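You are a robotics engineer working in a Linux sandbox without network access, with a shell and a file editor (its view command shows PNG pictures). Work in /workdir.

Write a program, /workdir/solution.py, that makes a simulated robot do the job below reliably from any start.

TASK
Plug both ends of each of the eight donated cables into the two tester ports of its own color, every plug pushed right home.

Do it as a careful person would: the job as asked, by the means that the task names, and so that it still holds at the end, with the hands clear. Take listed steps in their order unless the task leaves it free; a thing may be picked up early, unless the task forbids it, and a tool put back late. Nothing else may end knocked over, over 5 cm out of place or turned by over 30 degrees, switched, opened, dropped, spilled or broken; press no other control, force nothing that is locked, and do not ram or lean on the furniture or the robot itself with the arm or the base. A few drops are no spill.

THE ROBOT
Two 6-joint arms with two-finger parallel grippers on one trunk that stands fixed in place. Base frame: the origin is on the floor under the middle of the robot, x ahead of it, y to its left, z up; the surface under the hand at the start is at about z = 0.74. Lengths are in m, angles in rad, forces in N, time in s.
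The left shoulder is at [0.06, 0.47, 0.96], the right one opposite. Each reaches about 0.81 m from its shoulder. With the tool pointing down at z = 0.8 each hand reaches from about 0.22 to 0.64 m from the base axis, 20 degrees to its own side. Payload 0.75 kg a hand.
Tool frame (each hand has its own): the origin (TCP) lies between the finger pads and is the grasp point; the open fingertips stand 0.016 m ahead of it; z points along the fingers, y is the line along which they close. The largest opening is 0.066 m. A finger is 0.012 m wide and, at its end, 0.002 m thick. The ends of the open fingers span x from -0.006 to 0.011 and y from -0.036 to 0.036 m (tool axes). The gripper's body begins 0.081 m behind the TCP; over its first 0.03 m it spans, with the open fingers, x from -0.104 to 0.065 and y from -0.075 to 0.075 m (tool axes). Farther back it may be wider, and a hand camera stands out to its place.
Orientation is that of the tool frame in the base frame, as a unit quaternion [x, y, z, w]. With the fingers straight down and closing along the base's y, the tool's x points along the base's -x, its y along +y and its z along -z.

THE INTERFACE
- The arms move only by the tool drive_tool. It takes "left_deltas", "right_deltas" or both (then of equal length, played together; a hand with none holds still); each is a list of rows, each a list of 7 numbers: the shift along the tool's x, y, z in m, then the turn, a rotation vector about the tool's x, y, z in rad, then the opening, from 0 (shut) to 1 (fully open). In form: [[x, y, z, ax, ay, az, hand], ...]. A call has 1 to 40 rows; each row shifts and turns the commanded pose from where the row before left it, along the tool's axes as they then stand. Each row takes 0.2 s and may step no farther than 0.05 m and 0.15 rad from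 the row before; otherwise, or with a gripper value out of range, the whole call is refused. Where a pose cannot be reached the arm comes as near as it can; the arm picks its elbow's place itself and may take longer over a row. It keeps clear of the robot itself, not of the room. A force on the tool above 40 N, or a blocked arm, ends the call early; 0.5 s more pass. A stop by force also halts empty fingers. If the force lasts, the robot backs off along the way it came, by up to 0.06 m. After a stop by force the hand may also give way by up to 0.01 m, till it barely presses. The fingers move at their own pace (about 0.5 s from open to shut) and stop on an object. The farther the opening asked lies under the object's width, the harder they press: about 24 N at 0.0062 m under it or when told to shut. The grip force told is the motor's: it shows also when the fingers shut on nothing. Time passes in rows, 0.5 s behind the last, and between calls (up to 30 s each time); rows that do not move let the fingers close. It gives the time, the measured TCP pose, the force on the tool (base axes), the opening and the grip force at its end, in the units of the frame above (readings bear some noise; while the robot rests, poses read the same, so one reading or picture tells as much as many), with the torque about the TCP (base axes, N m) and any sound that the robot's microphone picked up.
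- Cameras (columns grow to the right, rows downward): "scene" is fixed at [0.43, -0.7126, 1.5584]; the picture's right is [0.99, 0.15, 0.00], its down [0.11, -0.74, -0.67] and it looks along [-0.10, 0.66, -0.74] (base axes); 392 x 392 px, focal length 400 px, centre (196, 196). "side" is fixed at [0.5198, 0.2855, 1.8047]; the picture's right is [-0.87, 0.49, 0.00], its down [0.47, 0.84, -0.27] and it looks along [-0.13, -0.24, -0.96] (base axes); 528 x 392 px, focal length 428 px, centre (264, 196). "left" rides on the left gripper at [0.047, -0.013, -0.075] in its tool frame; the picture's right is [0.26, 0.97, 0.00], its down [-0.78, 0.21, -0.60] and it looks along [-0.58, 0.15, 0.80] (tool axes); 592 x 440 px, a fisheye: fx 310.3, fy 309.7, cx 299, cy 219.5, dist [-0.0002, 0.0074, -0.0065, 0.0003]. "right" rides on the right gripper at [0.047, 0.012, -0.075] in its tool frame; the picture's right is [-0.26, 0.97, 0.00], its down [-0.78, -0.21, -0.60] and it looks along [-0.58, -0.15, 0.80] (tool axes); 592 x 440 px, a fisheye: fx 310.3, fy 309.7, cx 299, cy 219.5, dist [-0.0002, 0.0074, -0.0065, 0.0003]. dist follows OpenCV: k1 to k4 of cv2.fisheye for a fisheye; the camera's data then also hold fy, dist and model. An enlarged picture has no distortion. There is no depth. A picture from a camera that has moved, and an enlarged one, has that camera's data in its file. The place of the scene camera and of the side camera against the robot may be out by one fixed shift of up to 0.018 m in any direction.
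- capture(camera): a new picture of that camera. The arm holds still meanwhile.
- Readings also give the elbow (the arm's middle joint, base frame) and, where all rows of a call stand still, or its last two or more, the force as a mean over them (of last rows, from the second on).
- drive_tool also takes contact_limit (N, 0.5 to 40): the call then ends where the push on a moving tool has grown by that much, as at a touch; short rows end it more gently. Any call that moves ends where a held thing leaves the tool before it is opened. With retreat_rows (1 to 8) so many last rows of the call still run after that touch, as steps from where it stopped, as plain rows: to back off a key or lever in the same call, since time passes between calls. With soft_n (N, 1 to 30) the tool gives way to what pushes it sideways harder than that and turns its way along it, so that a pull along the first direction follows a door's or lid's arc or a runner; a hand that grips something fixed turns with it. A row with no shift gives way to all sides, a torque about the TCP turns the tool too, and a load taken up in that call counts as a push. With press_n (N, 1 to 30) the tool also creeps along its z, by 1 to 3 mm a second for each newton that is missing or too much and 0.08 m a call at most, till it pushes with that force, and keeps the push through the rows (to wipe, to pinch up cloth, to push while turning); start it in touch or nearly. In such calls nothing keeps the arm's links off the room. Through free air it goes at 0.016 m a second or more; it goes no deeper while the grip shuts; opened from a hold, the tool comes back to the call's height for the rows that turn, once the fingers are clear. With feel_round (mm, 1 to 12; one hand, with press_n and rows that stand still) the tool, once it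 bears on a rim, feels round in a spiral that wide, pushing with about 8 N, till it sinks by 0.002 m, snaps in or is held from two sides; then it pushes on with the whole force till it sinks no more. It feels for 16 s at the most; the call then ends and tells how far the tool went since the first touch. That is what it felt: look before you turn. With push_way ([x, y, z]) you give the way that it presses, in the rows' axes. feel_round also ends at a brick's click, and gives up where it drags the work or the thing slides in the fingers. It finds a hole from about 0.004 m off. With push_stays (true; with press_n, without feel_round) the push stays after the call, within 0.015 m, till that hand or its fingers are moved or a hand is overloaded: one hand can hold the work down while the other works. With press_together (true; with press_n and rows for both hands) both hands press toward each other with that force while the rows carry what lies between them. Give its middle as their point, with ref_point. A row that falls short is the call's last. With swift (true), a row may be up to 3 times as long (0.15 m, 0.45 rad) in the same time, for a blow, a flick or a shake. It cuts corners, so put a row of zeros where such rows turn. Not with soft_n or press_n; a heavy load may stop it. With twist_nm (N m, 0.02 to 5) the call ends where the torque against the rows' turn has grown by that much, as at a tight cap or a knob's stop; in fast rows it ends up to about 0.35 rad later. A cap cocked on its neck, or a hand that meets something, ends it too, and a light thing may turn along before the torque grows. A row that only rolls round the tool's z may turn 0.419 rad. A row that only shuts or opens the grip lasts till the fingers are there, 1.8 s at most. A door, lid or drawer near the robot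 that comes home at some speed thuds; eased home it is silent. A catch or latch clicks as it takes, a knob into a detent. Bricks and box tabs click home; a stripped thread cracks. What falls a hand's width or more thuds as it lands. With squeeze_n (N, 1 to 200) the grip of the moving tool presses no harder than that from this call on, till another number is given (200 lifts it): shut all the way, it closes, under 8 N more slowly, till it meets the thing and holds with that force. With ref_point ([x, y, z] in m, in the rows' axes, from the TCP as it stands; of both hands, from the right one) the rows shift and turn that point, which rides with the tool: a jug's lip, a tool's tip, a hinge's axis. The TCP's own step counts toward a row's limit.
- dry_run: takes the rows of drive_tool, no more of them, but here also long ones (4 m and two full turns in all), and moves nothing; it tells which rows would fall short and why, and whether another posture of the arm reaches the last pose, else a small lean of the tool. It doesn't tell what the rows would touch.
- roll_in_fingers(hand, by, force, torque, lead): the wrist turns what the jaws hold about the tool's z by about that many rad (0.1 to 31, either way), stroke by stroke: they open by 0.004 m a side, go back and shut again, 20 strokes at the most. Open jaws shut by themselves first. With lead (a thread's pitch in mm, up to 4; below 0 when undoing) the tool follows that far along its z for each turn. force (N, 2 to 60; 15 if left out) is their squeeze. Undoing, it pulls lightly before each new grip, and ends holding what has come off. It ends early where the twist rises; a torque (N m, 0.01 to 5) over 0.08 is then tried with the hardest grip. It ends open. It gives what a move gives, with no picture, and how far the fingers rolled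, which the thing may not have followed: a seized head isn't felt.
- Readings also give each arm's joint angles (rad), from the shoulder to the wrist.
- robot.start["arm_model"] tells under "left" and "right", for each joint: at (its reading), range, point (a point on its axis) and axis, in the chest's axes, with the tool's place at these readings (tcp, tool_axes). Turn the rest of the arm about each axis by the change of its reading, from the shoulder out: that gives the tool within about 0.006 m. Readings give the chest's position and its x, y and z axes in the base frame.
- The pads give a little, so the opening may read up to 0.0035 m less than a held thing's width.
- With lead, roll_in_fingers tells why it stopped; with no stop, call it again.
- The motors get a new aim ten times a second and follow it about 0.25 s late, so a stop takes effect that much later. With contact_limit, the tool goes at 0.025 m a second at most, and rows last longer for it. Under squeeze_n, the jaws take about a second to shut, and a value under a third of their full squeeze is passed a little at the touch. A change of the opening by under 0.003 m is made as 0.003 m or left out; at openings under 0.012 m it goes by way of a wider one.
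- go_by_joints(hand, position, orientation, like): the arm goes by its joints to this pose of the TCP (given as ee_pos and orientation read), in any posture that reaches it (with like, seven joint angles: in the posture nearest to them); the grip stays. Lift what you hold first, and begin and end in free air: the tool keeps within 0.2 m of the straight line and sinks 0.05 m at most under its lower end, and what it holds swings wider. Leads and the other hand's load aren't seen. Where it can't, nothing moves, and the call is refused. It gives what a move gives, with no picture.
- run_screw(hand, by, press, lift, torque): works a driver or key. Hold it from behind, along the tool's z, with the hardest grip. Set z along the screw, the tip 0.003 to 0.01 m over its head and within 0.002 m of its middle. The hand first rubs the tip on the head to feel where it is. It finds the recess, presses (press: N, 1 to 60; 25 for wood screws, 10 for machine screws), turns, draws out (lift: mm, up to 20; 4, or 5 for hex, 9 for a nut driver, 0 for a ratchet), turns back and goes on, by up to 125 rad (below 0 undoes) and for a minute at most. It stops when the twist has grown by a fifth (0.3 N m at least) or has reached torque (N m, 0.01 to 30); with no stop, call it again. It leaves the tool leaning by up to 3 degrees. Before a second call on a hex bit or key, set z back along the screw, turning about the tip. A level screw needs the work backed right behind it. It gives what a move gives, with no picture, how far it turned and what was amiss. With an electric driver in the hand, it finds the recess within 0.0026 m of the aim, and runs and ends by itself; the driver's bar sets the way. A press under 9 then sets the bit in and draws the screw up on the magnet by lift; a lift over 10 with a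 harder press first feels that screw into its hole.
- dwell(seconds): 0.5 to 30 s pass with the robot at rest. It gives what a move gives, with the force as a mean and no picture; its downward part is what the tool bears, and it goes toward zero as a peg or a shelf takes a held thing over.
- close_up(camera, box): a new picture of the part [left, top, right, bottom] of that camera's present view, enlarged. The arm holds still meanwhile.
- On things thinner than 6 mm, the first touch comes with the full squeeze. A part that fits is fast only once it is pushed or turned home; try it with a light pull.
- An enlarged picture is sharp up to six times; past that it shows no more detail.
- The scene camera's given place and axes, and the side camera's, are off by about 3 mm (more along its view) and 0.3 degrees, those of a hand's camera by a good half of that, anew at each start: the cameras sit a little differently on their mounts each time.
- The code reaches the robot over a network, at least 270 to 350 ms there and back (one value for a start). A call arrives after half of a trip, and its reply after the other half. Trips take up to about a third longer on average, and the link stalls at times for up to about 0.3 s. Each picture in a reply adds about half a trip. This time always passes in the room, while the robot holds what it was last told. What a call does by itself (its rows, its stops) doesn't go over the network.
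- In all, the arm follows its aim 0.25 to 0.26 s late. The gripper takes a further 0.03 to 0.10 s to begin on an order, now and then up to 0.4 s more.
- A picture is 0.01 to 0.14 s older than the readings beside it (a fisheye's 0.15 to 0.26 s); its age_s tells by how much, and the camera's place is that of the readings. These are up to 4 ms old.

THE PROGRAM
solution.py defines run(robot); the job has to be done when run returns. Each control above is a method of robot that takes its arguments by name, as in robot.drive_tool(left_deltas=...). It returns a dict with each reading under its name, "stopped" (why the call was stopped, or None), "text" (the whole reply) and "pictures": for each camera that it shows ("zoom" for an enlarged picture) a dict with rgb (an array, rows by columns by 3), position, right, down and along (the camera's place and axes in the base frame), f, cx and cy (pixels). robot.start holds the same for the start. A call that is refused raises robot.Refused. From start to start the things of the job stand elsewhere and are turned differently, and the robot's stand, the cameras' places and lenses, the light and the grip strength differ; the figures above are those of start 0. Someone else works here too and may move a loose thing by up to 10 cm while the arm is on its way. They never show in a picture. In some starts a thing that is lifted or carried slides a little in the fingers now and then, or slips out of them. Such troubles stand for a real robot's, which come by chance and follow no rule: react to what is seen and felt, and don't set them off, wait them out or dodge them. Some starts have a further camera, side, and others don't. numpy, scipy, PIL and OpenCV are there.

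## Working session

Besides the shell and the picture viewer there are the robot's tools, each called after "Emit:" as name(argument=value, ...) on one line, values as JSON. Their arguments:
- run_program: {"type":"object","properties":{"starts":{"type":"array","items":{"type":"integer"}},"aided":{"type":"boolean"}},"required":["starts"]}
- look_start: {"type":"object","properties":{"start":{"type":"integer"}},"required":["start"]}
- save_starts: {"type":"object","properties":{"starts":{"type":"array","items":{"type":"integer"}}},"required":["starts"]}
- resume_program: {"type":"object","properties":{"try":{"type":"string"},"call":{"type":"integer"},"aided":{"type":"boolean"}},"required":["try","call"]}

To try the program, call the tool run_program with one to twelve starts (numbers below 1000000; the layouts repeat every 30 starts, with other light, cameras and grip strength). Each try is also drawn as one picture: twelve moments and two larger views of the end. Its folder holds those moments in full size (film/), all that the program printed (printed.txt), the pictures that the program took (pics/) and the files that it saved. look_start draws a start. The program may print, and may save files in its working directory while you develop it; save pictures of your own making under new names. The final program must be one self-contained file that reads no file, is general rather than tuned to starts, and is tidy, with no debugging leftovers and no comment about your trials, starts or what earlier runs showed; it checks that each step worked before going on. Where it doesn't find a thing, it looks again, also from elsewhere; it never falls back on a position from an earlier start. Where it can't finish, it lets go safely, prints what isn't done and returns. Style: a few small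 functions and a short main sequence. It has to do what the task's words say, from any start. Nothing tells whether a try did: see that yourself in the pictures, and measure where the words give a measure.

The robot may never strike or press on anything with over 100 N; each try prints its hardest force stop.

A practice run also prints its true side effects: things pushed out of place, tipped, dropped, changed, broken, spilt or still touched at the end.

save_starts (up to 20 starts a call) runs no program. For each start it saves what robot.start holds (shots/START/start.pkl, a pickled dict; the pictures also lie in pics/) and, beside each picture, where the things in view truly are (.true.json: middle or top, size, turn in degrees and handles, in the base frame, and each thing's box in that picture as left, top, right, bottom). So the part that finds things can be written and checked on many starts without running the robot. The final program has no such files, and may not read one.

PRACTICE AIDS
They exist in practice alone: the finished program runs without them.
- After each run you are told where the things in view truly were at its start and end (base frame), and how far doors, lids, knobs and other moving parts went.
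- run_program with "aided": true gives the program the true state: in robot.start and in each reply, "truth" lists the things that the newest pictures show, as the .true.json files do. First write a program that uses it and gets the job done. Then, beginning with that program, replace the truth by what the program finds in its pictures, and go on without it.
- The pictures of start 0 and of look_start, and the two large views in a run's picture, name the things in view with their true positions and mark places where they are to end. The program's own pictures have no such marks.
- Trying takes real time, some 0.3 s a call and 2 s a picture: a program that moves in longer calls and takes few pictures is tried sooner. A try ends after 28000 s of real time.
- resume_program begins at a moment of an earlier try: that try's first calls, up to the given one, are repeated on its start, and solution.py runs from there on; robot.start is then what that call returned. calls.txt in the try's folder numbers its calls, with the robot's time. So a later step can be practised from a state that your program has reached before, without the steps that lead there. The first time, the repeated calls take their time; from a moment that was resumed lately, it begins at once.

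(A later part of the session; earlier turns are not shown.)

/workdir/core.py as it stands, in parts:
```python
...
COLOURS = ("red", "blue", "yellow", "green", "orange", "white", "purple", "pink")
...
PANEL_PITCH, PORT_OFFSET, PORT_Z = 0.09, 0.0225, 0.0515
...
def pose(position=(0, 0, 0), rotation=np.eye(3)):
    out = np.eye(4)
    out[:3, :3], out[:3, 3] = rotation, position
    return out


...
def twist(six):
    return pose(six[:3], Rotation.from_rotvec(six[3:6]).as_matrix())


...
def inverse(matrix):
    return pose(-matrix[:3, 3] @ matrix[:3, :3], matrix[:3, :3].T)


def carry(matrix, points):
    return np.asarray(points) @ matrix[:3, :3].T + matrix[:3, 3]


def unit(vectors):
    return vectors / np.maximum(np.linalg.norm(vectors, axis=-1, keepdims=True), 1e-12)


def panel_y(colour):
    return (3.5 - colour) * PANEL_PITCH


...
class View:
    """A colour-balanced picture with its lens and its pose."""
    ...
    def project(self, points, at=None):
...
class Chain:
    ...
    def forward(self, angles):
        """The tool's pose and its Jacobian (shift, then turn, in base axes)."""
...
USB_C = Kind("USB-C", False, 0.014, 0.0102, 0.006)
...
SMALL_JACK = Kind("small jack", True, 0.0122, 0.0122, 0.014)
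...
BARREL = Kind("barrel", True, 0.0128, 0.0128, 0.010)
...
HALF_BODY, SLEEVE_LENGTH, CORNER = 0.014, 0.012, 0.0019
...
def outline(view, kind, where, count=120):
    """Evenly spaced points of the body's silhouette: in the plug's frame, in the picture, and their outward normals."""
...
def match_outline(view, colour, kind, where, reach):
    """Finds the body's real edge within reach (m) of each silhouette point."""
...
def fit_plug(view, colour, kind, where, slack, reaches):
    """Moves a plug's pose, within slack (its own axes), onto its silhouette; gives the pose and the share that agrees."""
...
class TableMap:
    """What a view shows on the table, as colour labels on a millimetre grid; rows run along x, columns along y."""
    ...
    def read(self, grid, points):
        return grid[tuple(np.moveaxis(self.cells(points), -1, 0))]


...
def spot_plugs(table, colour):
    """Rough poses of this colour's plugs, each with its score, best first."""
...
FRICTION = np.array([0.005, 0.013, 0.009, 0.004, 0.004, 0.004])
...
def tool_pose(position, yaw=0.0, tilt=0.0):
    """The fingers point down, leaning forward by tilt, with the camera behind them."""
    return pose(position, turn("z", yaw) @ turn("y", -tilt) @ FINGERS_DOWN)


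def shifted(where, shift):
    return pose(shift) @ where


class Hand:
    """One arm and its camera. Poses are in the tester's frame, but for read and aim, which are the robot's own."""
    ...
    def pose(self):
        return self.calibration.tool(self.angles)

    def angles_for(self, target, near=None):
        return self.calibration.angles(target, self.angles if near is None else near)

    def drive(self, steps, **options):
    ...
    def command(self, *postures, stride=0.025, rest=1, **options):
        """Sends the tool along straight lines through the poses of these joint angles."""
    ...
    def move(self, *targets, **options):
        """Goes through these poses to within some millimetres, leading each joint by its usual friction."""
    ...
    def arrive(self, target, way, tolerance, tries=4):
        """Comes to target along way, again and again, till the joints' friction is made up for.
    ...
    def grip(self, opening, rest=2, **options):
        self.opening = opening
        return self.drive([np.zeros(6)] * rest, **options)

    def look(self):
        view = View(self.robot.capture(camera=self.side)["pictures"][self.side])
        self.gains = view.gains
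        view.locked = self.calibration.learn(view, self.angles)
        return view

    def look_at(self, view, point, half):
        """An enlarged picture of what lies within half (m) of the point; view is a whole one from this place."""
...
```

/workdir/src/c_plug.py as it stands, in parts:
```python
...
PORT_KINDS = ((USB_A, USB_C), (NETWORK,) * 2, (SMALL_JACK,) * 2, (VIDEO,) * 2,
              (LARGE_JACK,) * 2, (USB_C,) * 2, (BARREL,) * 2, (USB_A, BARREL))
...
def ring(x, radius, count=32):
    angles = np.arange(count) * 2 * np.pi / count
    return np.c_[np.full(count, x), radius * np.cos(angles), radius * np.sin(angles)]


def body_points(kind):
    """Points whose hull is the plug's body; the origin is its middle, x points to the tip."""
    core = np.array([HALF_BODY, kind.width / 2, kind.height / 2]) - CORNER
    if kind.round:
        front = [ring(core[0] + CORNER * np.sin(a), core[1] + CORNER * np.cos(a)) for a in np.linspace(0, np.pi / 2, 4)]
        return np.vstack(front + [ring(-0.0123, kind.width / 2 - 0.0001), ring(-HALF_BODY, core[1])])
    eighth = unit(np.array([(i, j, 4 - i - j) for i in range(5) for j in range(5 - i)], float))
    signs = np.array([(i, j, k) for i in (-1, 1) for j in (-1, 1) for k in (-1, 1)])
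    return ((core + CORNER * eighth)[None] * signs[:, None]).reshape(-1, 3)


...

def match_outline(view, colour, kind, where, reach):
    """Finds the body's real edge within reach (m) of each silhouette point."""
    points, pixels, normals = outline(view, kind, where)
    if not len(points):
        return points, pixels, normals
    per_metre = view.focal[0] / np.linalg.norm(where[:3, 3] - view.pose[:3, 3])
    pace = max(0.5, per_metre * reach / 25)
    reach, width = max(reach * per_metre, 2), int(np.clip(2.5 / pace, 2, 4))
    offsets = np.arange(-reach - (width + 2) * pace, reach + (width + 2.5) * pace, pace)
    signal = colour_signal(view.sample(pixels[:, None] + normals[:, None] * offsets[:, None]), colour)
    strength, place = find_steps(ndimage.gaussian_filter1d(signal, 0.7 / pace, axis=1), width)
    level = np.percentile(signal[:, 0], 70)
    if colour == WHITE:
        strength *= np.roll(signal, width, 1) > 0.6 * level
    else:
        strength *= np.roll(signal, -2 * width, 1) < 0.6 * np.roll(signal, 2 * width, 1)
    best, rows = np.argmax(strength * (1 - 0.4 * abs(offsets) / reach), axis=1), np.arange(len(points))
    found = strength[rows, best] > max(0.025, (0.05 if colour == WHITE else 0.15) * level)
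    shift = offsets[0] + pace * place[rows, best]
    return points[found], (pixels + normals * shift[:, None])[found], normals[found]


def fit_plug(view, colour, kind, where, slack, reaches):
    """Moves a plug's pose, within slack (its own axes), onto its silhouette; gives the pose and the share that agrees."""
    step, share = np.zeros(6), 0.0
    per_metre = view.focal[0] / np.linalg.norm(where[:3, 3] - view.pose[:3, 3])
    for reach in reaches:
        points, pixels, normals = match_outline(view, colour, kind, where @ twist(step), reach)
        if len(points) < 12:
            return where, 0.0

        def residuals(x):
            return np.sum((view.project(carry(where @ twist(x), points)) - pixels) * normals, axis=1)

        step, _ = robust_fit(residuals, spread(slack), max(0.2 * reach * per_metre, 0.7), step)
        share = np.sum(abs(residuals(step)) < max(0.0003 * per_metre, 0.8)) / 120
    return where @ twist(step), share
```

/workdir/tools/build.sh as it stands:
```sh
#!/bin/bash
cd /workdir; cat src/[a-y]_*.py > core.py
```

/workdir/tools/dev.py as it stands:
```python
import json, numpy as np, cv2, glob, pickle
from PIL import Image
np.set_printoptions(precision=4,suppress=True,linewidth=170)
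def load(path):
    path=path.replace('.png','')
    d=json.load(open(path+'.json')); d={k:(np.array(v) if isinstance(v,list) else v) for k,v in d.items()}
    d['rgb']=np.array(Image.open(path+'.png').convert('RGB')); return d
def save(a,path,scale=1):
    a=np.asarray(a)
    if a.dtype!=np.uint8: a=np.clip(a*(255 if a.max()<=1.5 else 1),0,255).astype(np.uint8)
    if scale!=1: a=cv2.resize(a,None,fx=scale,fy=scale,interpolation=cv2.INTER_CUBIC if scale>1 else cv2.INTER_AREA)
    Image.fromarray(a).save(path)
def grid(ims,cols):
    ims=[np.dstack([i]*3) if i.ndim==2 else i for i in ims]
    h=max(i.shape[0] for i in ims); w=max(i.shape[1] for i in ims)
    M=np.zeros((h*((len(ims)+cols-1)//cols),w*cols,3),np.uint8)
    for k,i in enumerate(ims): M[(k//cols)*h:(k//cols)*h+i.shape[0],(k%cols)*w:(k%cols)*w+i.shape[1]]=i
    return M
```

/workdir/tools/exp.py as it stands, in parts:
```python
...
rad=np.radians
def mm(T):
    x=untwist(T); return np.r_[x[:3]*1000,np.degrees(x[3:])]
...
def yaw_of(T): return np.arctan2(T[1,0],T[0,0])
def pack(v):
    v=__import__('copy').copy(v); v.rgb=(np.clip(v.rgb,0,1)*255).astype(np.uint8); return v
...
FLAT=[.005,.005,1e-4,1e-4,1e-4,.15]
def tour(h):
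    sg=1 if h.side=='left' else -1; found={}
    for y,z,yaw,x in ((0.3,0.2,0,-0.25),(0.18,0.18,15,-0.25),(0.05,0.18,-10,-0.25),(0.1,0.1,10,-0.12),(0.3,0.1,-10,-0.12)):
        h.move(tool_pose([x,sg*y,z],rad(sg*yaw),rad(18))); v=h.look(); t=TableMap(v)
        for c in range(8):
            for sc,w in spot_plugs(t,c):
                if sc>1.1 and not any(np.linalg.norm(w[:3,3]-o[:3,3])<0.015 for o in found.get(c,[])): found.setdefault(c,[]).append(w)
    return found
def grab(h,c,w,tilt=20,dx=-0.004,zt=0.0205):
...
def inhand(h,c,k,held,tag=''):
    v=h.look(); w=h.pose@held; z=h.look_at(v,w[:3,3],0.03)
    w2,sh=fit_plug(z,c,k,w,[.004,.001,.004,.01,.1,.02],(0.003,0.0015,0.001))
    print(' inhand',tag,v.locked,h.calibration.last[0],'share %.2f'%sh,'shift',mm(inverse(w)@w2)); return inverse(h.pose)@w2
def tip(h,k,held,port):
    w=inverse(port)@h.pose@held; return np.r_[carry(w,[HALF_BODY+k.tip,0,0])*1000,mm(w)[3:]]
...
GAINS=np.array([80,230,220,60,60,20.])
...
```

```bash
cd /workdir; cat >> tools/exp.py <<'E'
def say(h,k,held,port,tag):
    print(' ',tag,np.round(tip(h,k,held,port),1),np.round(h.force),[l[:40] for l in h.reply['text'].split('\n') if l.startswith(('heard','stopped'))] or '')
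def push(h,k,held,port,lead,run_up,fmax=24,step=0.0015,verbose=False):
    at=lambda d: port@pose([d-HALF_BODY-k.tip,0,0])@inverse(held)
    q=lambda d: h.angles_for(at(d))[0]
    depth=lambda: carry(inverse(port)@h.pose@held,[HALF_BODY+k.tip,0,0])[0]
    h.command(q(-0.008)+lead-run_up,q(-0.008)+lead,q(-0.002)+lead,stride=0.005,soft_n=30)
    force,trim=0,np.zeros(6); trace=''
    for i in range(45):
        d=depth(); goal=q(d); trim+=0.5*(goal-h.angles)
        J=h.chain.forward(goal)[1]; way=(h.pose[:3,:3]@h.read[:3,:3].T).T@[1,0,0]
        h.command(q(d+step)+lead+trim+J[:3].T@way*force/GAINS,stride=0.003,soft_n=30)
        adv=depth()-d; trace+=' %.1f@%d/%d'%(depth()*1000,force,np.linalg.norm(h.force))
        if h.reply['stopped'] or force>=fmax or 'snap' in h.reply['text']: break
        force=min(max(0,force+1500*(step-adv)),fmax)
    print('  push',trace); say(h,k,held,port,'end')
    h.command(q(depth())+lead+trim-FRICTION*np.sign(run_up),stride=0.003,soft_n=30)
E
cat > solution.py <<'E'
import sys; sys.path[:0]=['/workdir/tools']
from exp import *
def run(robot):
    L,R=Hand(robot,'left'),Hand(robot,'right'); log=[]
    R.move(tool_pose([-0.2,-0.3,0.25]))
    for h,jobs in ((L,((2,0,0,20),(0,0,0,20))),(R,((5,1,1,25),(6,1,1,20)))):
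      found=tour(h)
      for c,i,n,tilt in jobs:
        w=sorted(found[c],key=lambda w:-w[1,3])[i]
        k,held=grab(h,c,w,tilt)
        port=pose([0,panel_y(c)+PORT_OFFSET*(1-2*n),PORT_Z])
        at=lambda gap,up=0,side=0: port@pose([-HALF_BODY-k.tip-gap,side,up])@inverse(held)
        h.move(shifted(h.pose,[-0.003,0,0.016]),at(0.025,-0.029),at(0.025)); inhand(h,c,k,held,'front')
        lead,run_up=h.arrive(at(0.008),np.array([1.,0,0]),0.0004)
        for axis in (0,1):
            out=''
            for o in (0,0.6,1.2,1.8,2.4,-0.6,-1.2,-1.8,-2.4):
                q=lambda gap: h.angles_for(at(gap,o/1000*axis,o/1000*(1-axis)))[0]+lead
                h.command(q(0.008)-run_up,q(0.008),q(0.0025),stride=0.005,soft_n=30); t0=tip(h,k,held,port)
                h.command(q(-0.005),stride=0.003,soft_n=30); t1=tip(h,k,held,port)
                out+='  (%.1f %.1f)>%.1f(%.1f %.1f)'%(t0[1],t0[2],t1[0],t1[1],t1[2])
                h.command(q(0.008)-run_up,stride=0.003,soft_n=30)
            print(' scan','yz'[axis],out); held2=inhand(h,c,k,held,'scanned')
        push(h,k,held,port,lead,run_up)
        inhand(h,c,k,held,'in')
        h.grip(k.width+0.012,3); h.move(shifted(h.pose,[-0.015,0,0.05])); v=h.look(); z=h.look_at(v,port[:3,3]-[0.01,0,0],0.04)
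        w=port@pose([-HALF_BODY,0,0]); w2,sh=fit_plug(z,c,k,w,[.01,.0003,.0003,.003,.01,.01],(0.008,0.004,0.002,0.001)); print(' after',sh,mm(inverse(w)@w2))
        h.opening=0.066; h.move(tool_pose([-0.14,panel_y(c),0.12],0,rad(10))); v=h.look(); log.append(pack(v))
      h.move(tool_pose([-0.2,0.3 if h is L else -0.3,0.25]))
    pickle.dump(log,open('log.pkl','wb'))
E
```

```text
(no output)
```

Emit:
run_program(starts=[2])

```text
start 2: the program ran to its end; ended at 782 s after 426 calls; force stops 0; side effects: none; picture: runs/015_start2/film.png
truly, at the start (base frame, m): red cable middle [0.394, 0.255, 0.743]; red plug middle [0.497, 0.263, 0.745], turned -98.0 degrees; red plug middle [0.484, 0.219, 0.745], turned -98.0 degrees; blue cable middle [0.322, 0.341, 0.743]; blue plug middle [0.417, 0.365, 0.747], turned -89.0 degrees; blue plug middle [0.423, 0.32, 0.747], turned -89.0 degrees; yellow cable middle [0.357, 0.163, 0.743]; yellow plug middle [0.458, 0.18, 0.746], turned -93.0 degrees; yellow plug middle [0.45, 0.136, 0.746], turned -93.0 degrees; green cable middle [0.368, -0.016, 0.743]; green plug middle [0.463, 0.007, 0.746], turned -90.0 degrees; green plug middle [0.468, -0.038, 0.746], turned -90.0 degrees; orange cable middle [0.313, 0.058, 0.743]; orange plug middle [0.424, 0.094, 0.747], turned -78.0 degrees; orange plug middle [0.411, 0.056, 0.747], turned -76.0 degrees; white cable middle [0.366, -0.118, 0.743]
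truly, at the end (base frame, m): red cable middle [0.415, 0.329, 0.758]; red plug middle [0.508, 0.28, 0.748], turned 108.0 degrees; red plug middle [0.506, 0.357, 0.749], turned 11.0 degrees; blue cable middle [0.325, 0.35, 0.743]; blue plug middle [0.417, 0.365, 0.747], turned -91.0 degrees; blue plug middle [0.429, 0.343, 0.747], turned -86.0 degrees; yellow cable middle [0.436, 0.202, 0.762]; yellow plug middle [0.523, 0.181, 0.746], turned -121.0 degrees; yellow plug middle [0.532, 0.187, 0.792], turned -90.0 degrees; green cable middle [0.368, -0.016, 0.743]; green plug middle [0.463, 0.007, 0.746], turned -90.0 degrees; green plug middle [0.468, -0.037, 0.746], turned -90.0 degrees; orange cable middle [0.313, 0.058, 0.743]; orange plug middle [0.424, 0.094, 0.747], turned -78.0 degrees; orange plug middle [0.411, 0.056, 0.747], turned -76.0 degrees; white cable middle [0.419, -0.127, 0.743]
66666666666667 moved [ 0.91  0.44  0.1  -0.   -0.   -0.09] held [] [  3.91   0.28 -14.09   0.02   0.25  -0.34]
 inhand front True 140 share 0.56 shift [-0.11 -0.23  0.01 -0.   -1.26  0.09]
 scan y   (0.3 -0.5)>0.1(1.9 -0.3)  (1.0 -0.4)>0.3(2.2 -0.6)  (1.9 -1.2)>0.6(1.8 -1.8)  (2.1 -2.1)>0.0(4.0 -3.8)  (2.8 -1.9)>-0.1(5.1 -4.3)  (0.6 -1.8)>0.4(1.8 -1.9)  (-0.2 -1.9)>0.7(1.4 -2.1)  (-1.3 -3.0)>1.4(1.0 -2.5)  (-1.5 -2.9)>1.4(0.4 -3.1)
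 inhand scanned True 230 share 0.47 shift [-0.27 -0.39  0.12 -0.07 -9.96  0.39]
 scan z   (1.4 -3.0)>0.1(2.3 -3.5)  (0.9 -2.8)>0.2(2.2 -3.4)  (0.9 -2.9)>0.1(2.0 -3.1)  (1.0 -3.0)>0.3(2.1 -3.6)  (0.8 -2.5)>0.4(1.9 -3.0)  (1.4 -5.5)>-0.2(4.2 -8.5)  (0.9 -6.1)>-0.2(3.9 -9.3)  (1.0 -6.9)>-0.0(3.1 -9.4)  (1.7 -7.7)>0.1(4.1 -11.5)
 inhand scanned True 212 share 0.49 shift [ -0.17  -0.43   0.35  -0.12 -12.53   0.35]
  push  0.1@0/14 0.1@1/8 0.3@3/4 0.2@6/8 0.2@8/14 2.1@10/14 2.2@9/15 2.0@12/17 2.0@14/18 2.2@16/18 2.4@18/21 2.5@20/21 2.6@22/23 2.6@24/25
  end [ 2.6  0.6 -1.8  0.2  0.1 -0. ] [ -4.  20. -16.] 
 inhand in True 263 share 0.42 shift [-1.01 -0.75 -0.02  0.28 -6.65 -1.85]
 after 0.13333333333333333 [-0.95 -0.04 -0.08  0.    0.16 -0.14]
plug purple barrel [np.float64(0.79)] [-133.43 -343.55    6.56   -0.     -0.     -7.42]
gripped 0.0115 28.9 share 0.625 moved [ 0.95  2.11  0.1  -0.   -0.   -0.17] held [] [  4.89   0.41 -14.27  -0.3    0.12  -0.42]
 inhand front True 37 share 0.58 shift [-0.53  0.07  0.8   0.02  0.59  0.  ]
 scan y   (0.1 -0.2)>2.8(0.8 -0.1)  (0.3 0.2)>2.6(0.5 -0.3)  (1.5 -0.1)>2.6(0.8 -0.9)  (2.6 -0.0)>2.3(0.8 -1.2)  (3.1 -0.4)>0.9(2.7 -1.9)  (0.3 -0.7)>2.3(0.7 -0.8)  (-0.2 -1.1)>1.7(0.7 -0.6)  (-0.1 -0.9)>2.2(0.7 -0.6)  (-0.2 -0.6)>1.3(0.6 -0.8)
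 inhand scanned True 68 share 0.49 shift [-0.77  0.62  0.7   0.01 -4.11 -0.04]
 scan z   (1.7 -0.5)>1.8(0.6 -1.5)  (1.3 -0.5)>1.9(0.8 -1.0)  (1.8 0.4)>2.2(1.3 -0.1)  (2.0 1.1)>1.7(1.2 0.2)  (1.7 1.4)>1.7(1.2 0.7)  (2.0 -1.4)>-0.2(2.6 -3.0)  (2.1 -1.8)>-0.4(3.1 -3.8)  (2.8 -3.1)>-0.1(3.1 -3.9)  (3.0 -3.7)>-0.2(3.5 -5.3)
 inhand scanned True 61 share 0.46 shift [-0.24 -0.4  -0.29  0.01 -1.8  -0.33]
  push  -2.4@0/5 -2.1@0/1 -0.5@1/5 -0.0@1/6 1.2@3/4 1.5@3/12 2.4@5/11 3.3@6/15 3.9@7/16 4.3@8/21 4.6@10/24 4.7@12/25 5.8@14/19 6.2@14/22 6.3@16/28 6.2@18/29 10.5@20/24
  end [10.5  1.2  1.4  0.5 -0.7  0.2] [-24.   2.   3.] ['heard: snap']
 inhand in True 103 share 0.53 shift [-1.27 -0.37 -0.85  0.03  1.02  0.14]
 after 0.6916666666666667 [-0.36  0.22  1.   -0.   -0.78  0.35]
```

```bash
cd /workdir; head -c 3300 runs/015_start2/printed.txt; python3 - <<'E'
import sys; sys.path[:0]=['/workdir','tools']
from exp import *
from dev import *
log=pickle.load(open('runs/015_start2/log.pkl','rb'))
save(grid([v.rgb[::-1,::-1] for v in log],2),'v/z.png',1.3)
E
```

```text
plug yellow small jack [np.float64(0.82)] [-97.03 106.35   6.25  -0.    -0.    -2.72]
gripped 0.0112 29.3 share 0.5416666666666666 moved [-0.37 -0.14  0.09  0.   -0.    0.96] held [] [  4.12   0.34 -13.74   0.05  -0.08   0.97]
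 inhand front True 139 share 0.57 shift [-0.65 -0.26  1.06 -0.03  0.02 -0.4 ]
 scan y   (0.4 0.0)>-0.0(-0.4 -0.9)  (0.7 0.7)>1.0(0.8 -0.5)  (2.1 0.8)>3.3(0.9 0.4)  (3.1 0.5)>3.0(0.9 0.2)  (3.3 0.4)>3.1(1.2 0.2)  (0.1 1.1)>3.6(0.9 0.3)  (0.0 1.3)>3.3(0.9 0.3)  (0.1 1.5)>3.9(0.9 0.1)  (-0.7 1.7)>3.9(1.0 0.3)
 inhand scanned True 232 share 0.51 shift [-1.13 -0.23  1.46 -0.02  0.12 -0.2 ]
 scan z   (2.1 2.2)>2.9(1.0 0.2)  (3.2 3.3)>2.2(1.1 0.2)  (3.2 4.4)>2.0(0.9 0.3)  (3.6 4.8)>0.7(0.9 1.1)  (3.9 5.4)>-0.0(1.6 2.1)  (3.8 3.1)>2.0(0.9 0.3)  (3.5 2.9)>2.5(1.0 0.3)  (4.6 2.5)>2.1(0.9 0.2)  (4.8 2.3)>2.3(1.1 0.3)
 inhand scanned True 230 share 0.45 shift [-0.65 -0.08  1.19 -0.04 -0.44  0.2 ]
  push  -0.3@0/8 1.4@0/6 2.9@0/4 3.1@0/11 4.0@1/13 6.3@2/10 7.1@1/14 7.9@2/15 8.5@3/20 9.2@5/20 9.8@6/20 10.8@7/22 12.8@8/21
  end [12.8  0.5 -0.3 -0.2 -0.1 -0. ] [-19.   6.   7.] ['heard: snap']
 inhand in True 247 share 0.55 shift [-1.32 -0.04  1.32 -0.02 -0.6  -0.08]
 after 0.7 [-1.62  0.5   0.99 -0.01 -0.59 -0.33]
plug red USB-C [np.float64(0.44), np.float64(0.88)] [-59.43 189.38   5.03  -0.     0.    -7.79]
gripped 0.0128 29.1 share 0.6916666666666667 moved [ 0.32 -0.79 -0.02  0.   -0.   -0.06] held [] [  4.45   0.31 -15.22   0.42   0.    -0.11]
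 inhand front True 116 share 0.57 shift [ 0.81  0.48  0.18 -0.04 -1.46  0.09]
 scan y   (0.0 0.1)>4.6(0.1 -0.2)  (0.1 0.1)>4.4(0.6 -0.1)  (0.2 -0.1)>4.6(0.5 -0.9)  (0.5 -0.9)>4.4(0.9 -1.2)  (1.1 -1.2)>4.6(0.5 -1.1)  (-2.6 -1.1)>1.3(-2.1 -1.6)  (-3.3 -0.4)>-0.2(-4.1 -4.2)  (-4.7 -0.1)>-0.3(-5.2 -4.1)  (-5.4 -0.4)>-0.5(-5.9 -4.1)
 inhand scanned True 127 share 0.57 shift [ 0.03  0.34 -0.62 -0.1  -1.5   0.11]
 scan z   (-3.9 -0.9)>0.0(-4.5 -4.4)  (-4.2 -0.8)>-0.2(-4.6 -2.4)  (-4.6 -0.0)>-0.2(-5.1 -2.7)  (-4.9 0.5)>-0.2(-5.3 -2.7)  (-4.8 1.0)>-0.2(-5.4 -2.7)  (-5.4 -2.3)>-0.2(-5.9 -5.3)  (-6.0 -3.4)>-0.4(-6.6 -5.7)  (-6.3 -4.3)>-0.1(-6.6 -6.5)  (-6.4 -4.5)>-0.3(-7.2 -6.8)
 inhand scanned True 119 share 0.62 shift [ 0.19  0.31 -0.3  -0.12 -1.51  0.29]
  push  -2.1@0/4 -0.4@1/5 1.9@1/5 2.5@0/7 5.8@1/4 6.3@0/9 6.5@1/7 6.5@3/10 6.6@5/12 6.7@7/13 6.6@9/16 6.6@12/17 6.8@14/22 6.8@16/26 6.8@18/23 6.8@21/29 6.9@23/29 7.0@24/31
  end [ 7.  -0.5 -1.3 -0.2 -0.  -0.1] [-32.   0.   3.] 
 inhand in True 118 share 0.63 shift [ 0.13  0.14 -0.53 -0.09 -0.96  0.31]
 after 0.14166666666666666 [-0.85 -0.23 -0.05  0.01  0.02 -0.17]
plug white USB-C [np.float64(0.88)] [ -79.39 -148.3     5.16    0.     -0.     12.36]
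gripped 0.0128 29.0 share 0.5666666666666667 moved [ 0.91  0.44  0.1  -0.   -0.   -0.09] held [] [  3.91   0.28 -14.09   0.02   0.25  -0.34]
 inhand front True 140 share 0.56 shift [-0.11 -0.23  0.01 -0.   -1.26  0.09]
 scan y   (0.3 -0.5)>0.1(1.9 -0.3)  (1.0 -0.4)>0.3(2.2 -0.6)  (1.9 -1.2)>0.6(1.8 -1.8)  (2.1 -2.1)>0.0(4.0 -3.8)  (2.8 -1.9)>-0.1(5.1 -4.3)  (0.6 -1.8)>0.4(1.8 -1.9)  (-0.2 -1.9)>0.7(1.4 -2.1)  (-1.3 -3.0)>1.4(1.0 -2.5)  (-1.5 -2.9)>1.4(0.4 -3.1)
 inhand scanned True 230 share 0.47 shift [-0.27 -0.39  0.12 -0.07 -9.96  0.39]
 scan z   (1.4 -3.0)>0.1(2.3 -3.5)  (0.9 -2.8)>0.2(2.2 -3.4)  (0.
```

View /workdir/v/z.png

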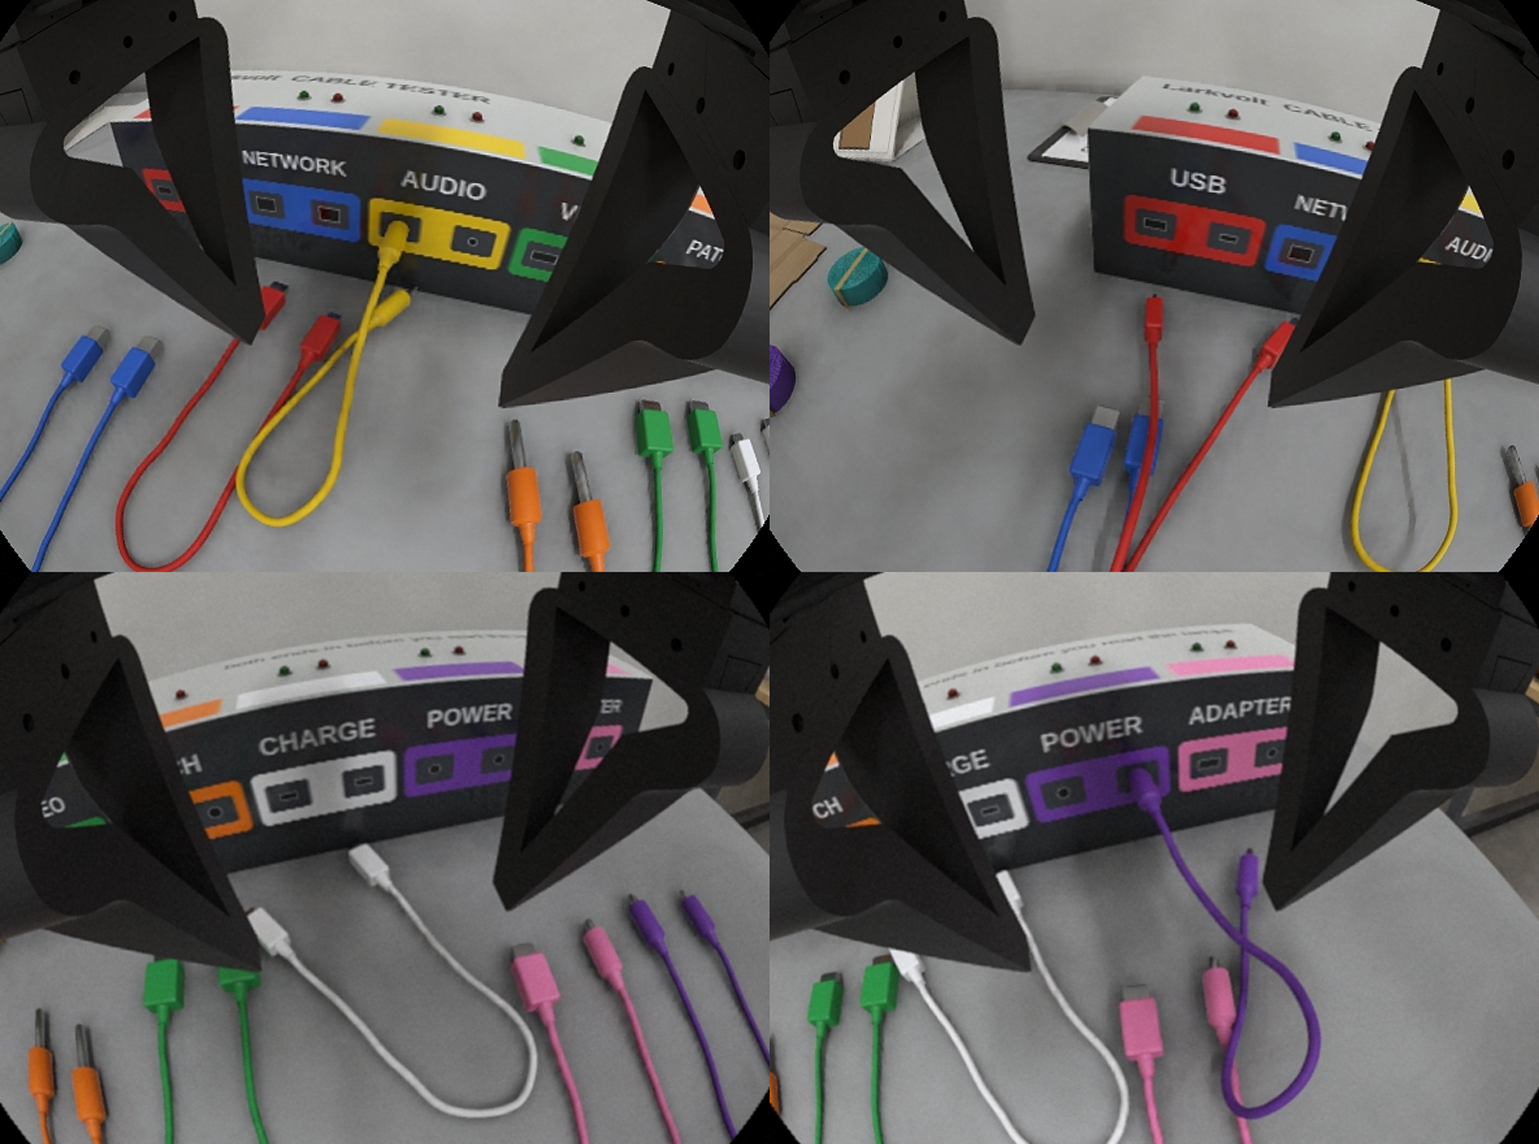

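```bash
cd /workdir; cat > tools/t_hand.py <<'E'
import sys; sys.path[:0]=['/workdir','/workdir/tools']
from exp import *
from dev import *
st=pickle.load(open('shots/2/start.pkl','rb'))
MOUNT={}
for side in ('left','right'):
    v=View(st['pictures'][side]); T=pose(st[side+'_ee_pos'],Rotation.from_quat(st[side+'_orientation']).as_matrix()); MOUNT[side]=inverse(T)@v.read
def zooms(run):
    F=sorted(f for f in glob.glob(run+'/pics/*.png') if 'scene' not in f and 'side' not in f); out=[]
    for a,b in zip(F,F[1:]):
        if 'zoom' in b and 'zoom' not in a:
            side='left' if 'left' in a else 'right'; v=View(load(a)); z=View(load(b),v.gains)
            z.pose=MOUNT[side]@inverse(v.read)@z.read; z.pose[:3,3]=MOUNT[side][:3,3]; z.name=b[-12:-9]; out.append(z)
    return out
def show(v,c,k,w,reach=0.001):
    im=(v.rgb.clip(0,1)**0.7*255).astype(np.uint8).copy()
    for p in outline(v,k,w)[1]: cv2.circle(im,(int(p[0]*16),int(p[1]*16)),16,(0,255,255),-1,cv2.LINE_AA,4)
    for p in match_outline(v,c,k,w,reach)[1]: cv2.circle(im,(int(p[0]*16),int(p[1]*16)),14,(0,0,0),-1,cv2.LINE_AA,4)
    return im
if __name__=='__main__':
    Z=zooms('runs/015_start2'); print([(i,z.name) for i,z in enumerate(Z)])
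    ims=[]
    for i,c,k,tilt in ((1,2,SMALL_JACK,20),(2,2,SMALL_JACK,20),(9,0,USB_C,20),(15,5,USB_C,25),(16,5,USB_C,25),(23,6,BARREL,20)):
        w=inverse(tool_pose([0,0,0],0,rad(tilt)))@pose([0.004,0.0003,-0.0145])
        w2,sh=fit_plug(Z[i],c,k,w,[.004,.001,.004,.003,.1,.003],(0.003,0.0015,0.001)); print(sh,mm(inverse(w)@w2))
        ims.append(show(Z[i],c,k,w2))
    save(grid(ims,3),'v/z.png')
E
python3 tools/t_hand.py
```

```text
[(0, '018'), (1, '026'), (2, '030'), (3, '073'), (4, '110'), (5, '129'), (6, '133'), (7, '139'), (8, '148'), (9, '151'), (10, '189'), (11, '221'), (12, '245'), (13, '249'), (14, '266'), (15, '272'), (16, '275'), (17, '311'), (18, '342'), (19, '361'), (20, '365'), (21, '370'), (22, '380'), (23, '383'), (24, '418'), (25, '448'), (26, '470'), (27, '474')]
0.5916666666666667 [-0.8945  0.3636  1.0585 -0.0025  0.4831  0.2076]
0.55 [-0.3259  0.4956  0.4945 -0.0015 -0.8063  0.1709]
0.48333333333333334 [  0.6367   0.7525  -0.454    0.0786 -12.9556  -0.0434]
0.5666666666666667 [ 1.5549 -1.2962 -0.8485  0.0036 -1.12   -0.0556]
0.5416666666666666 [ 1.6584 -1.3294 -0.9611  0.0038 -1.109  -0.0367]
0.5833333333333334 [ 1.7882 -1.0478 -0.2435 -0.0012  0.4548 -0.1208]
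```

View /workdir/v/z.png

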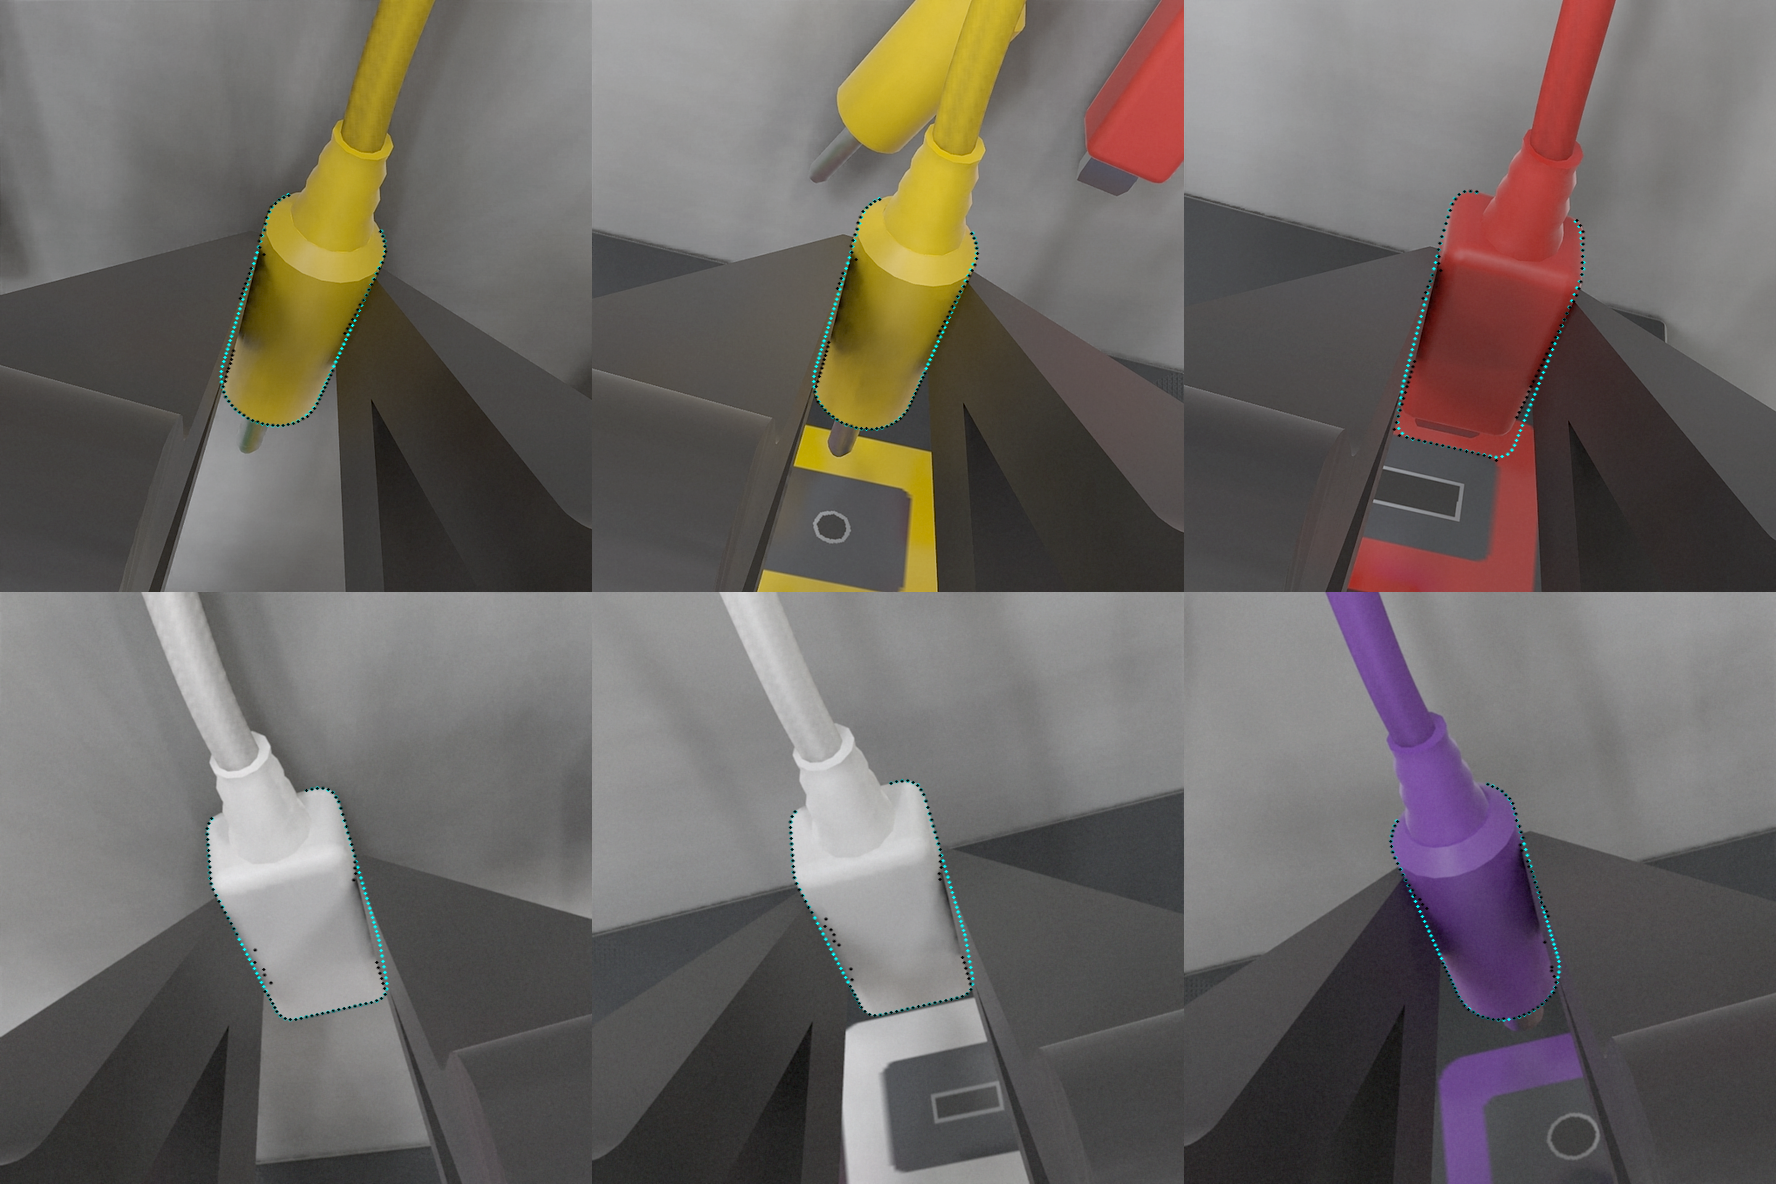

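```bash
cd /workdir; python3 - <<'E'
s=open('src/c_plug.py').read()
s=s.replace("def match_outline(view, colour, kind, where, reach):","def match_outline(view, colour, kind, where, reach, held=False):")
s=s.replace('''    points, pixels, normals = outline(view, kind, where)
    if not len(points):''','''    points, pixels, normals = outline(view, kind, where)
    if held:
        across = unit(view.project(carry(where, points + (0, 1e-4, 0))) - pixels)
        clear = (abs(np.sum(across * normals, axis=1)) < 0.5) | (points[:, 0] < -0.009)
        points, pixels, normals = points[clear], pixels[clear], normals[clear]
    if not len(points):''')
s=s.replace("def fit_plug(view, colour, kind, where, slack, reaches):","def fit_plug(view, colour, kind, where, slack, reaches, held=False):").replace("where @ twist(step), reach)","where @ twist(step), reach, held)")
s=s.replace("ring(-0.0123, kind.width / 2 - 0.0001)","ring(-0.0123, kind.width / 2)")
open('src/c_plug.py','w').write(s)
E
bash tools/build.sh
cat >> tools/exp.py <<'E'
def tour(h):
    sg=1 if h.side=='left' else -1; found={}
    for y,z,yaw,x in ((0.3,0.2,0,-0.25),(0.18,0.18,15,-0.25),(0.05,0.18,-10,-0.25),(0.1,0.1,10,-0.12),(0.3,0.1,-10,-0.12)):
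        h.move(tool_pose([x,sg*y,z],rad(sg*yaw),rad(18))); v=h.look(); t=TableMap(v)
        for c in range(8):
            for sc,w in spot_plugs(t,c):
                if sc>1.0: found.setdefault(c,[]).append((sc,w))
    for c in found:
        keep=[]
        for sc,w in sorted(found[c],key=lambda f:-f[0]):
            if not any(np.linalg.norm(w[:3,3]-o[:3,3])<0.02 for o in keep): keep.append(w)
        found[c]=sorted(keep[:2],key=lambda w:-w[1,3])
    return found
def grab(h,c,w,tilt=20,dx=-0.004,zt=0.0205):
    G=lambda w,up=0: tool_pose(np.r_[carry(w,[dx,0,0])[:2],zt+up],yaw_of(w),rad(tilt))
    h.opening=0.05
    h.move(shifted(h.pose,[0,0,0.12-h.pose[2,3]]),G(w,0.1),G(w,0.04)); v=h.look(); z=h.look_at(v,w[:3,3],0.034)
    fits=[]
    for k in set(PORT_KINDS[c]):
        w0=w.copy(); w0[2,3]=k.height/2
        f=fit_plug(z,c,k,w0,FLAT,(0.005,0.003,0.0015,0.001)); fits.append((f[1],k,f[0]))
    sh,k,w=max(fits,key=lambda f:f[0]); print('plug',COLOURS[c],k.name,mm(w))
    h.opening=k.width+0.014
    h.arrive(G(w,0.008),np.array([0,0,-1.]),0.002,2); h.arrive(G(w),np.array([0,0,-1.]),0.001)
    h.grip(0.0,3); v=h.look(); z=h.look_at(v,w[:3,3],0.03)
    w=pose(w[:3,3],h.pose[:3,:3]@inverse(tool_pose([0,0,0],0,rad(tilt)))[:3,:3])
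    w2,sh=fit_plug(z,c,k,w,[.005,.005,1e-5,1e-3,.005,.003],(0.004,0.002,0.001,0.001),True)
    held=inverse(h.pose)@w2; print('gripped',h.width,'share %.2f'%sh,'held',mm(tool_pose([0,0,0],0,rad(tilt))@held))
    return k,held
def inhand(h,c,k,held,tag=''):
    v=h.look(); w=h.pose@held; z=h.look_at(v,w[:3,3],0.03)
    w2,sh=fit_plug(z,c,k,w,[.004,.001,.004,.003,.1,.003],(0.002,0.0015,0.001),True)
    print(' inhand',tag,v.locked,'share %.2f'%sh,'shift',mm(inverse(w)@w2)); return inverse(h.pose)@w2
def views(h,p,log,tag):
    h.opening=0.066
    for dy,yaw,tilt in ((0,0,10),(0.05,-35,15),(-0.05,35,15)):
        h.move(tool_pose([min(p[0],-0.04)-0.07,p[1]+dy,0.11],rad(yaw),rad(tilt))); v=h.look(); z=h.look_at(v,np.array(p),0.08); log.append((tag,pack(v),pack(z)))
E
cat > solution.py <<'E'
import sys; sys.path[:0]=['/workdir/tools']
from exp import *
def run(robot):
    L,R=Hand(robot,'left'),Hand(robot,'right'); log=[]
    R.move(tool_pose([-0.2,-0.3,0.25]))
    for h,jobs in ((L,((1,1,1,20),(0,0,0,20))),(R,((5,1,1,25),))):
      found=tour(h)
      for c,i,n,tilt in jobs:
        k,held=grab(h,c,found[c][i],tilt)
        port=pose([0,panel_y(c)+PORT_OFFSET*(1-2*n),PORT_Z])
        at=lambda gap,up=0,side=0: port@pose([-HALF_BODY-k.tip-gap,side,up])@inverse(held)
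        h.move(shifted(h.pose,[-0.003,0,0.016]),at(0.025,-0.029)); inhand(h,c,k,held,'low'); h.move(at(0.025))
        if c==5:
          for up,side in ((0,0.0015),(-0.0015,0),(0.0015,-0.0015)):
            lead,run_up=h.arrive(at(0.002,up,side),np.array([1.,0,0]),0.0004); say(h,k,held,port,'before')
            h.drive([np.zeros(6)]*2,press_n=4,feel_round=3,push_way=[float(x) for x in h.pose[0,:3]]); say(h,k,held,port,'felt'); print([l for l in h.reply['text'].split('\n') if not l.startswith(('left_','right_','chest'))])
            h.aim=h.read; h.move(at(0.03,-0.02)); held=inhand(h,c,k,held,'after feel'); h.move(at(0.02))
        lead,run_up=h.arrive(at(0.008),np.array([1.,0,0]),0.0004)
        push(h,k,held,port,lead,run_up)
        h.grip(k.width+0.012,3); h.move(shifted(h.pose,[-0.015,0,0.05]))
        views(h,[-0.07,panel_y(c)-0.02*(1-2*n),0.01],log,c)
      h.move(tool_pose([-0.2,0.3 if h is L else -0.3,0.25]))
    pickle.dump(log,open('log.pkl','wb'))
E
```

```text
(no output)
```

Emit:
run_program(starts=[2])

```text
start 2: the program ran to its end; ended at 330 s after 192 calls; force stops 6, the hardest at 53 N; side effects: none; picture: runs/016_start2/film.png
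truly, at the start (base frame, m): red cable middle [0.394, 0.255, 0.743]; red plug middle [0.497, 0.263, 0.745], turned -98.0 degrees; red plug middle [0.484, 0.219, 0.745], turned -98.0 degrees; blue cable middle [0.322, 0.341, 0.743]; blue plug middle [0.417, 0.365, 0.747], turned -89.0 degrees; blue plug middle [0.423, 0.32, 0.747], turned -89.0 degrees; yellow cable middle [0.357, 0.163, 0.743]; yellow plug middle [0.458, 0.18, 0.746], turned -93.0 degrees; yellow plug middle [0.45, 0.136, 0.746], turned -93.0 degrees; green cable middle [0.368, -0.016, 0.743]; green plug middle [0.463, 0.007, 0.746], turned -90.0 degrees; green plug middle [0.468, -0.038, 0.746], turned -90.0 degrees; orange cable middle [0.313, 0.058, 0.743]; orange plug middle [0.424, 0.094, 0.747], turned -78.0 degrees; orange plug middle [0.411, 0.056, 0.747], turned -76.0 degrees; white cable middle [0.366, -0.118, 0.743]
truly, at the end (base frame, m): red cable middle [0.424, 0.243, 0.743]; red plug middle [0.521, 0.263, 0.745], turned -94.0 degrees; red plug middle [0.522, 0.217, 0.745], turned -92.0 degrees; blue cable middle [0.406, 0.249, 0.757]; blue plug middle [0.423, 0.363, 0.747], turned -32.0 degrees; blue plug middle [0.532, 0.232, 0.791], turned -88.0 degrees; yellow cable middle [0.357, 0.163, 0.743]; yellow plug middle [0.458, 0.18, 0.746], turned -93.0 degrees; yellow plug middle [0.45, 0.136, 0.746], turned -93.0 degrees; green cable middle [0.368, -0.016, 0.743]; green plug middle [0.463, 0.007, 0.746], turned -90.0 degrees; green plug middle [0.468, -0.038, 0.746], turned -90.0 degrees; orange cable middle [0.313, 0.058, 0.743]; orange plug middle [0.424, 0.094, 0.747], turned -78.0 degrees; orange plug middle [0.411, 0.056, 0.747], turned -76.0 degrees; white cable middle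 [0.427, -0.117, 0.757]
0.     0.  ]
 inhand low True share 0.00 shift [0. 0. 0. 0. 0. 0.]
  push  -1.0@0/7 0.9@0/7 2.7@0/7 4.1@0/7 5.6@0/8 6.5@0/7 9.4@0/5 10.7@0/7 12.6@0/7 13.8@0/6 15.5@0/8 17.1@0/7 17.2@0/9 17.0@2/9 17.1@4/17 17.3@6/14 17.4@8/17 17.6@10/16 17.7@12/19 17.6@14/23 17.8@17/22 17.9@19/24 17.9@21/29 17.9@23/35 17.7@24/33
  end [17.7  0.4 -0.8 -0.  -0.   0.4] [-33.   2.   6.] 
plug white USB-C [ -79.57 -148.32    5.19    0.     -0.     12.4 ]
gripped 0.0128 share 0.37 held [  3.66   0.41 -14.91  -0.    -0.38   0.01]
 inhand low True share 0.34 shift [-0.27 -0.01  0.13 -0.01 -0.43  0.  ]
  before [-2.7  1.3  0.1 -0.  -0.1  0. ] [-8. -6.  2.] 
  felt [ 3.3  0.3 -0.7 -0.8  1.9  1.3] [-3. -2.  2.] ['stopped in row 2 (right hand): it sank a']
['time_s: 228.6', "right joints allow a turn about the tool's z of: [2.094, -3.84]", 'the right tool went since the first touch: [0.0034, -0.0011, 0.0007]', 'stops so far: 6, the hardest at 53 N', 'stopped in row 2 (right hand): it sank and bears again, or is held from two sides; the commanded pose is now the measured one']
 inhand after feel True share 0.36 shift [-0.39 -0.24  0.41 -0.02 -3.87  0.  ]
  before [-1.3 -0.1 -0.6 -0.1 -0.1  0.1] [-11.  -7.   2.] 
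  felt [ 5.7  0.4 -0.9 -1.6  3.9  1.4] [-6. -5. -1.] ['heard: snap', 'stopped in row 2 (right hand): it sank a']
['time_s: 255.4', "right joints allow a turn about the tool's z of: [2.269, -3.84]", 'the right tool went since the first touch: [0.0069, -0.001, 0.0012]', 'heard: snap', 'stops so far: 6, the hardest at 53 N', 'stopped in row 2 (right hand): it sank and bears again, or is held from two sides; the commanded pose is now the measured one']
 inhand after feel True share 0.28 shift [ 0.08  0.01  0.23 -0.01 -3.62  0.  ]
  before [-1.7 -1.4  2.6  0.5 -0.2 -0.3] [-6. -5.  3.] 
  felt [ 5.6  0.2  1.1 -0.5  2.1  0.9] [-6. -6. -2.] ['heard: snap', 'stopped in row 2 (right hand): it sank a']
['time_s: 280.0', "right joints allow a turn about the tool's z of: [2.269, -3.84]", 'the right tool went since the first touch: [0.0057, 0.0, 0.0004]', 'heard: snap', 'stops so far: 6, the hardest at 53 N', 'stopped in row 2 (right hand): it sank and bears again, or is held from two sides; the commanded pose is now the measured one']
 inhand after feel True share 0.26 shift [-0.27  0.05 -0.16 -0.    1.58  0.  ]
  push  -1.6@0/13 -0.7@1/9 -0.4@2/9 0.4@4/12 0.6@5/16 1.1@7/18 1.8@8/10 2.0@9/21 2.3@11/26 3.1@13/22 5.5@14/23
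  end [ 5.5  0.2 -0.2  0.3 -0.1  0.1] [-23.  -5.   0.] ['heard: snap']
```

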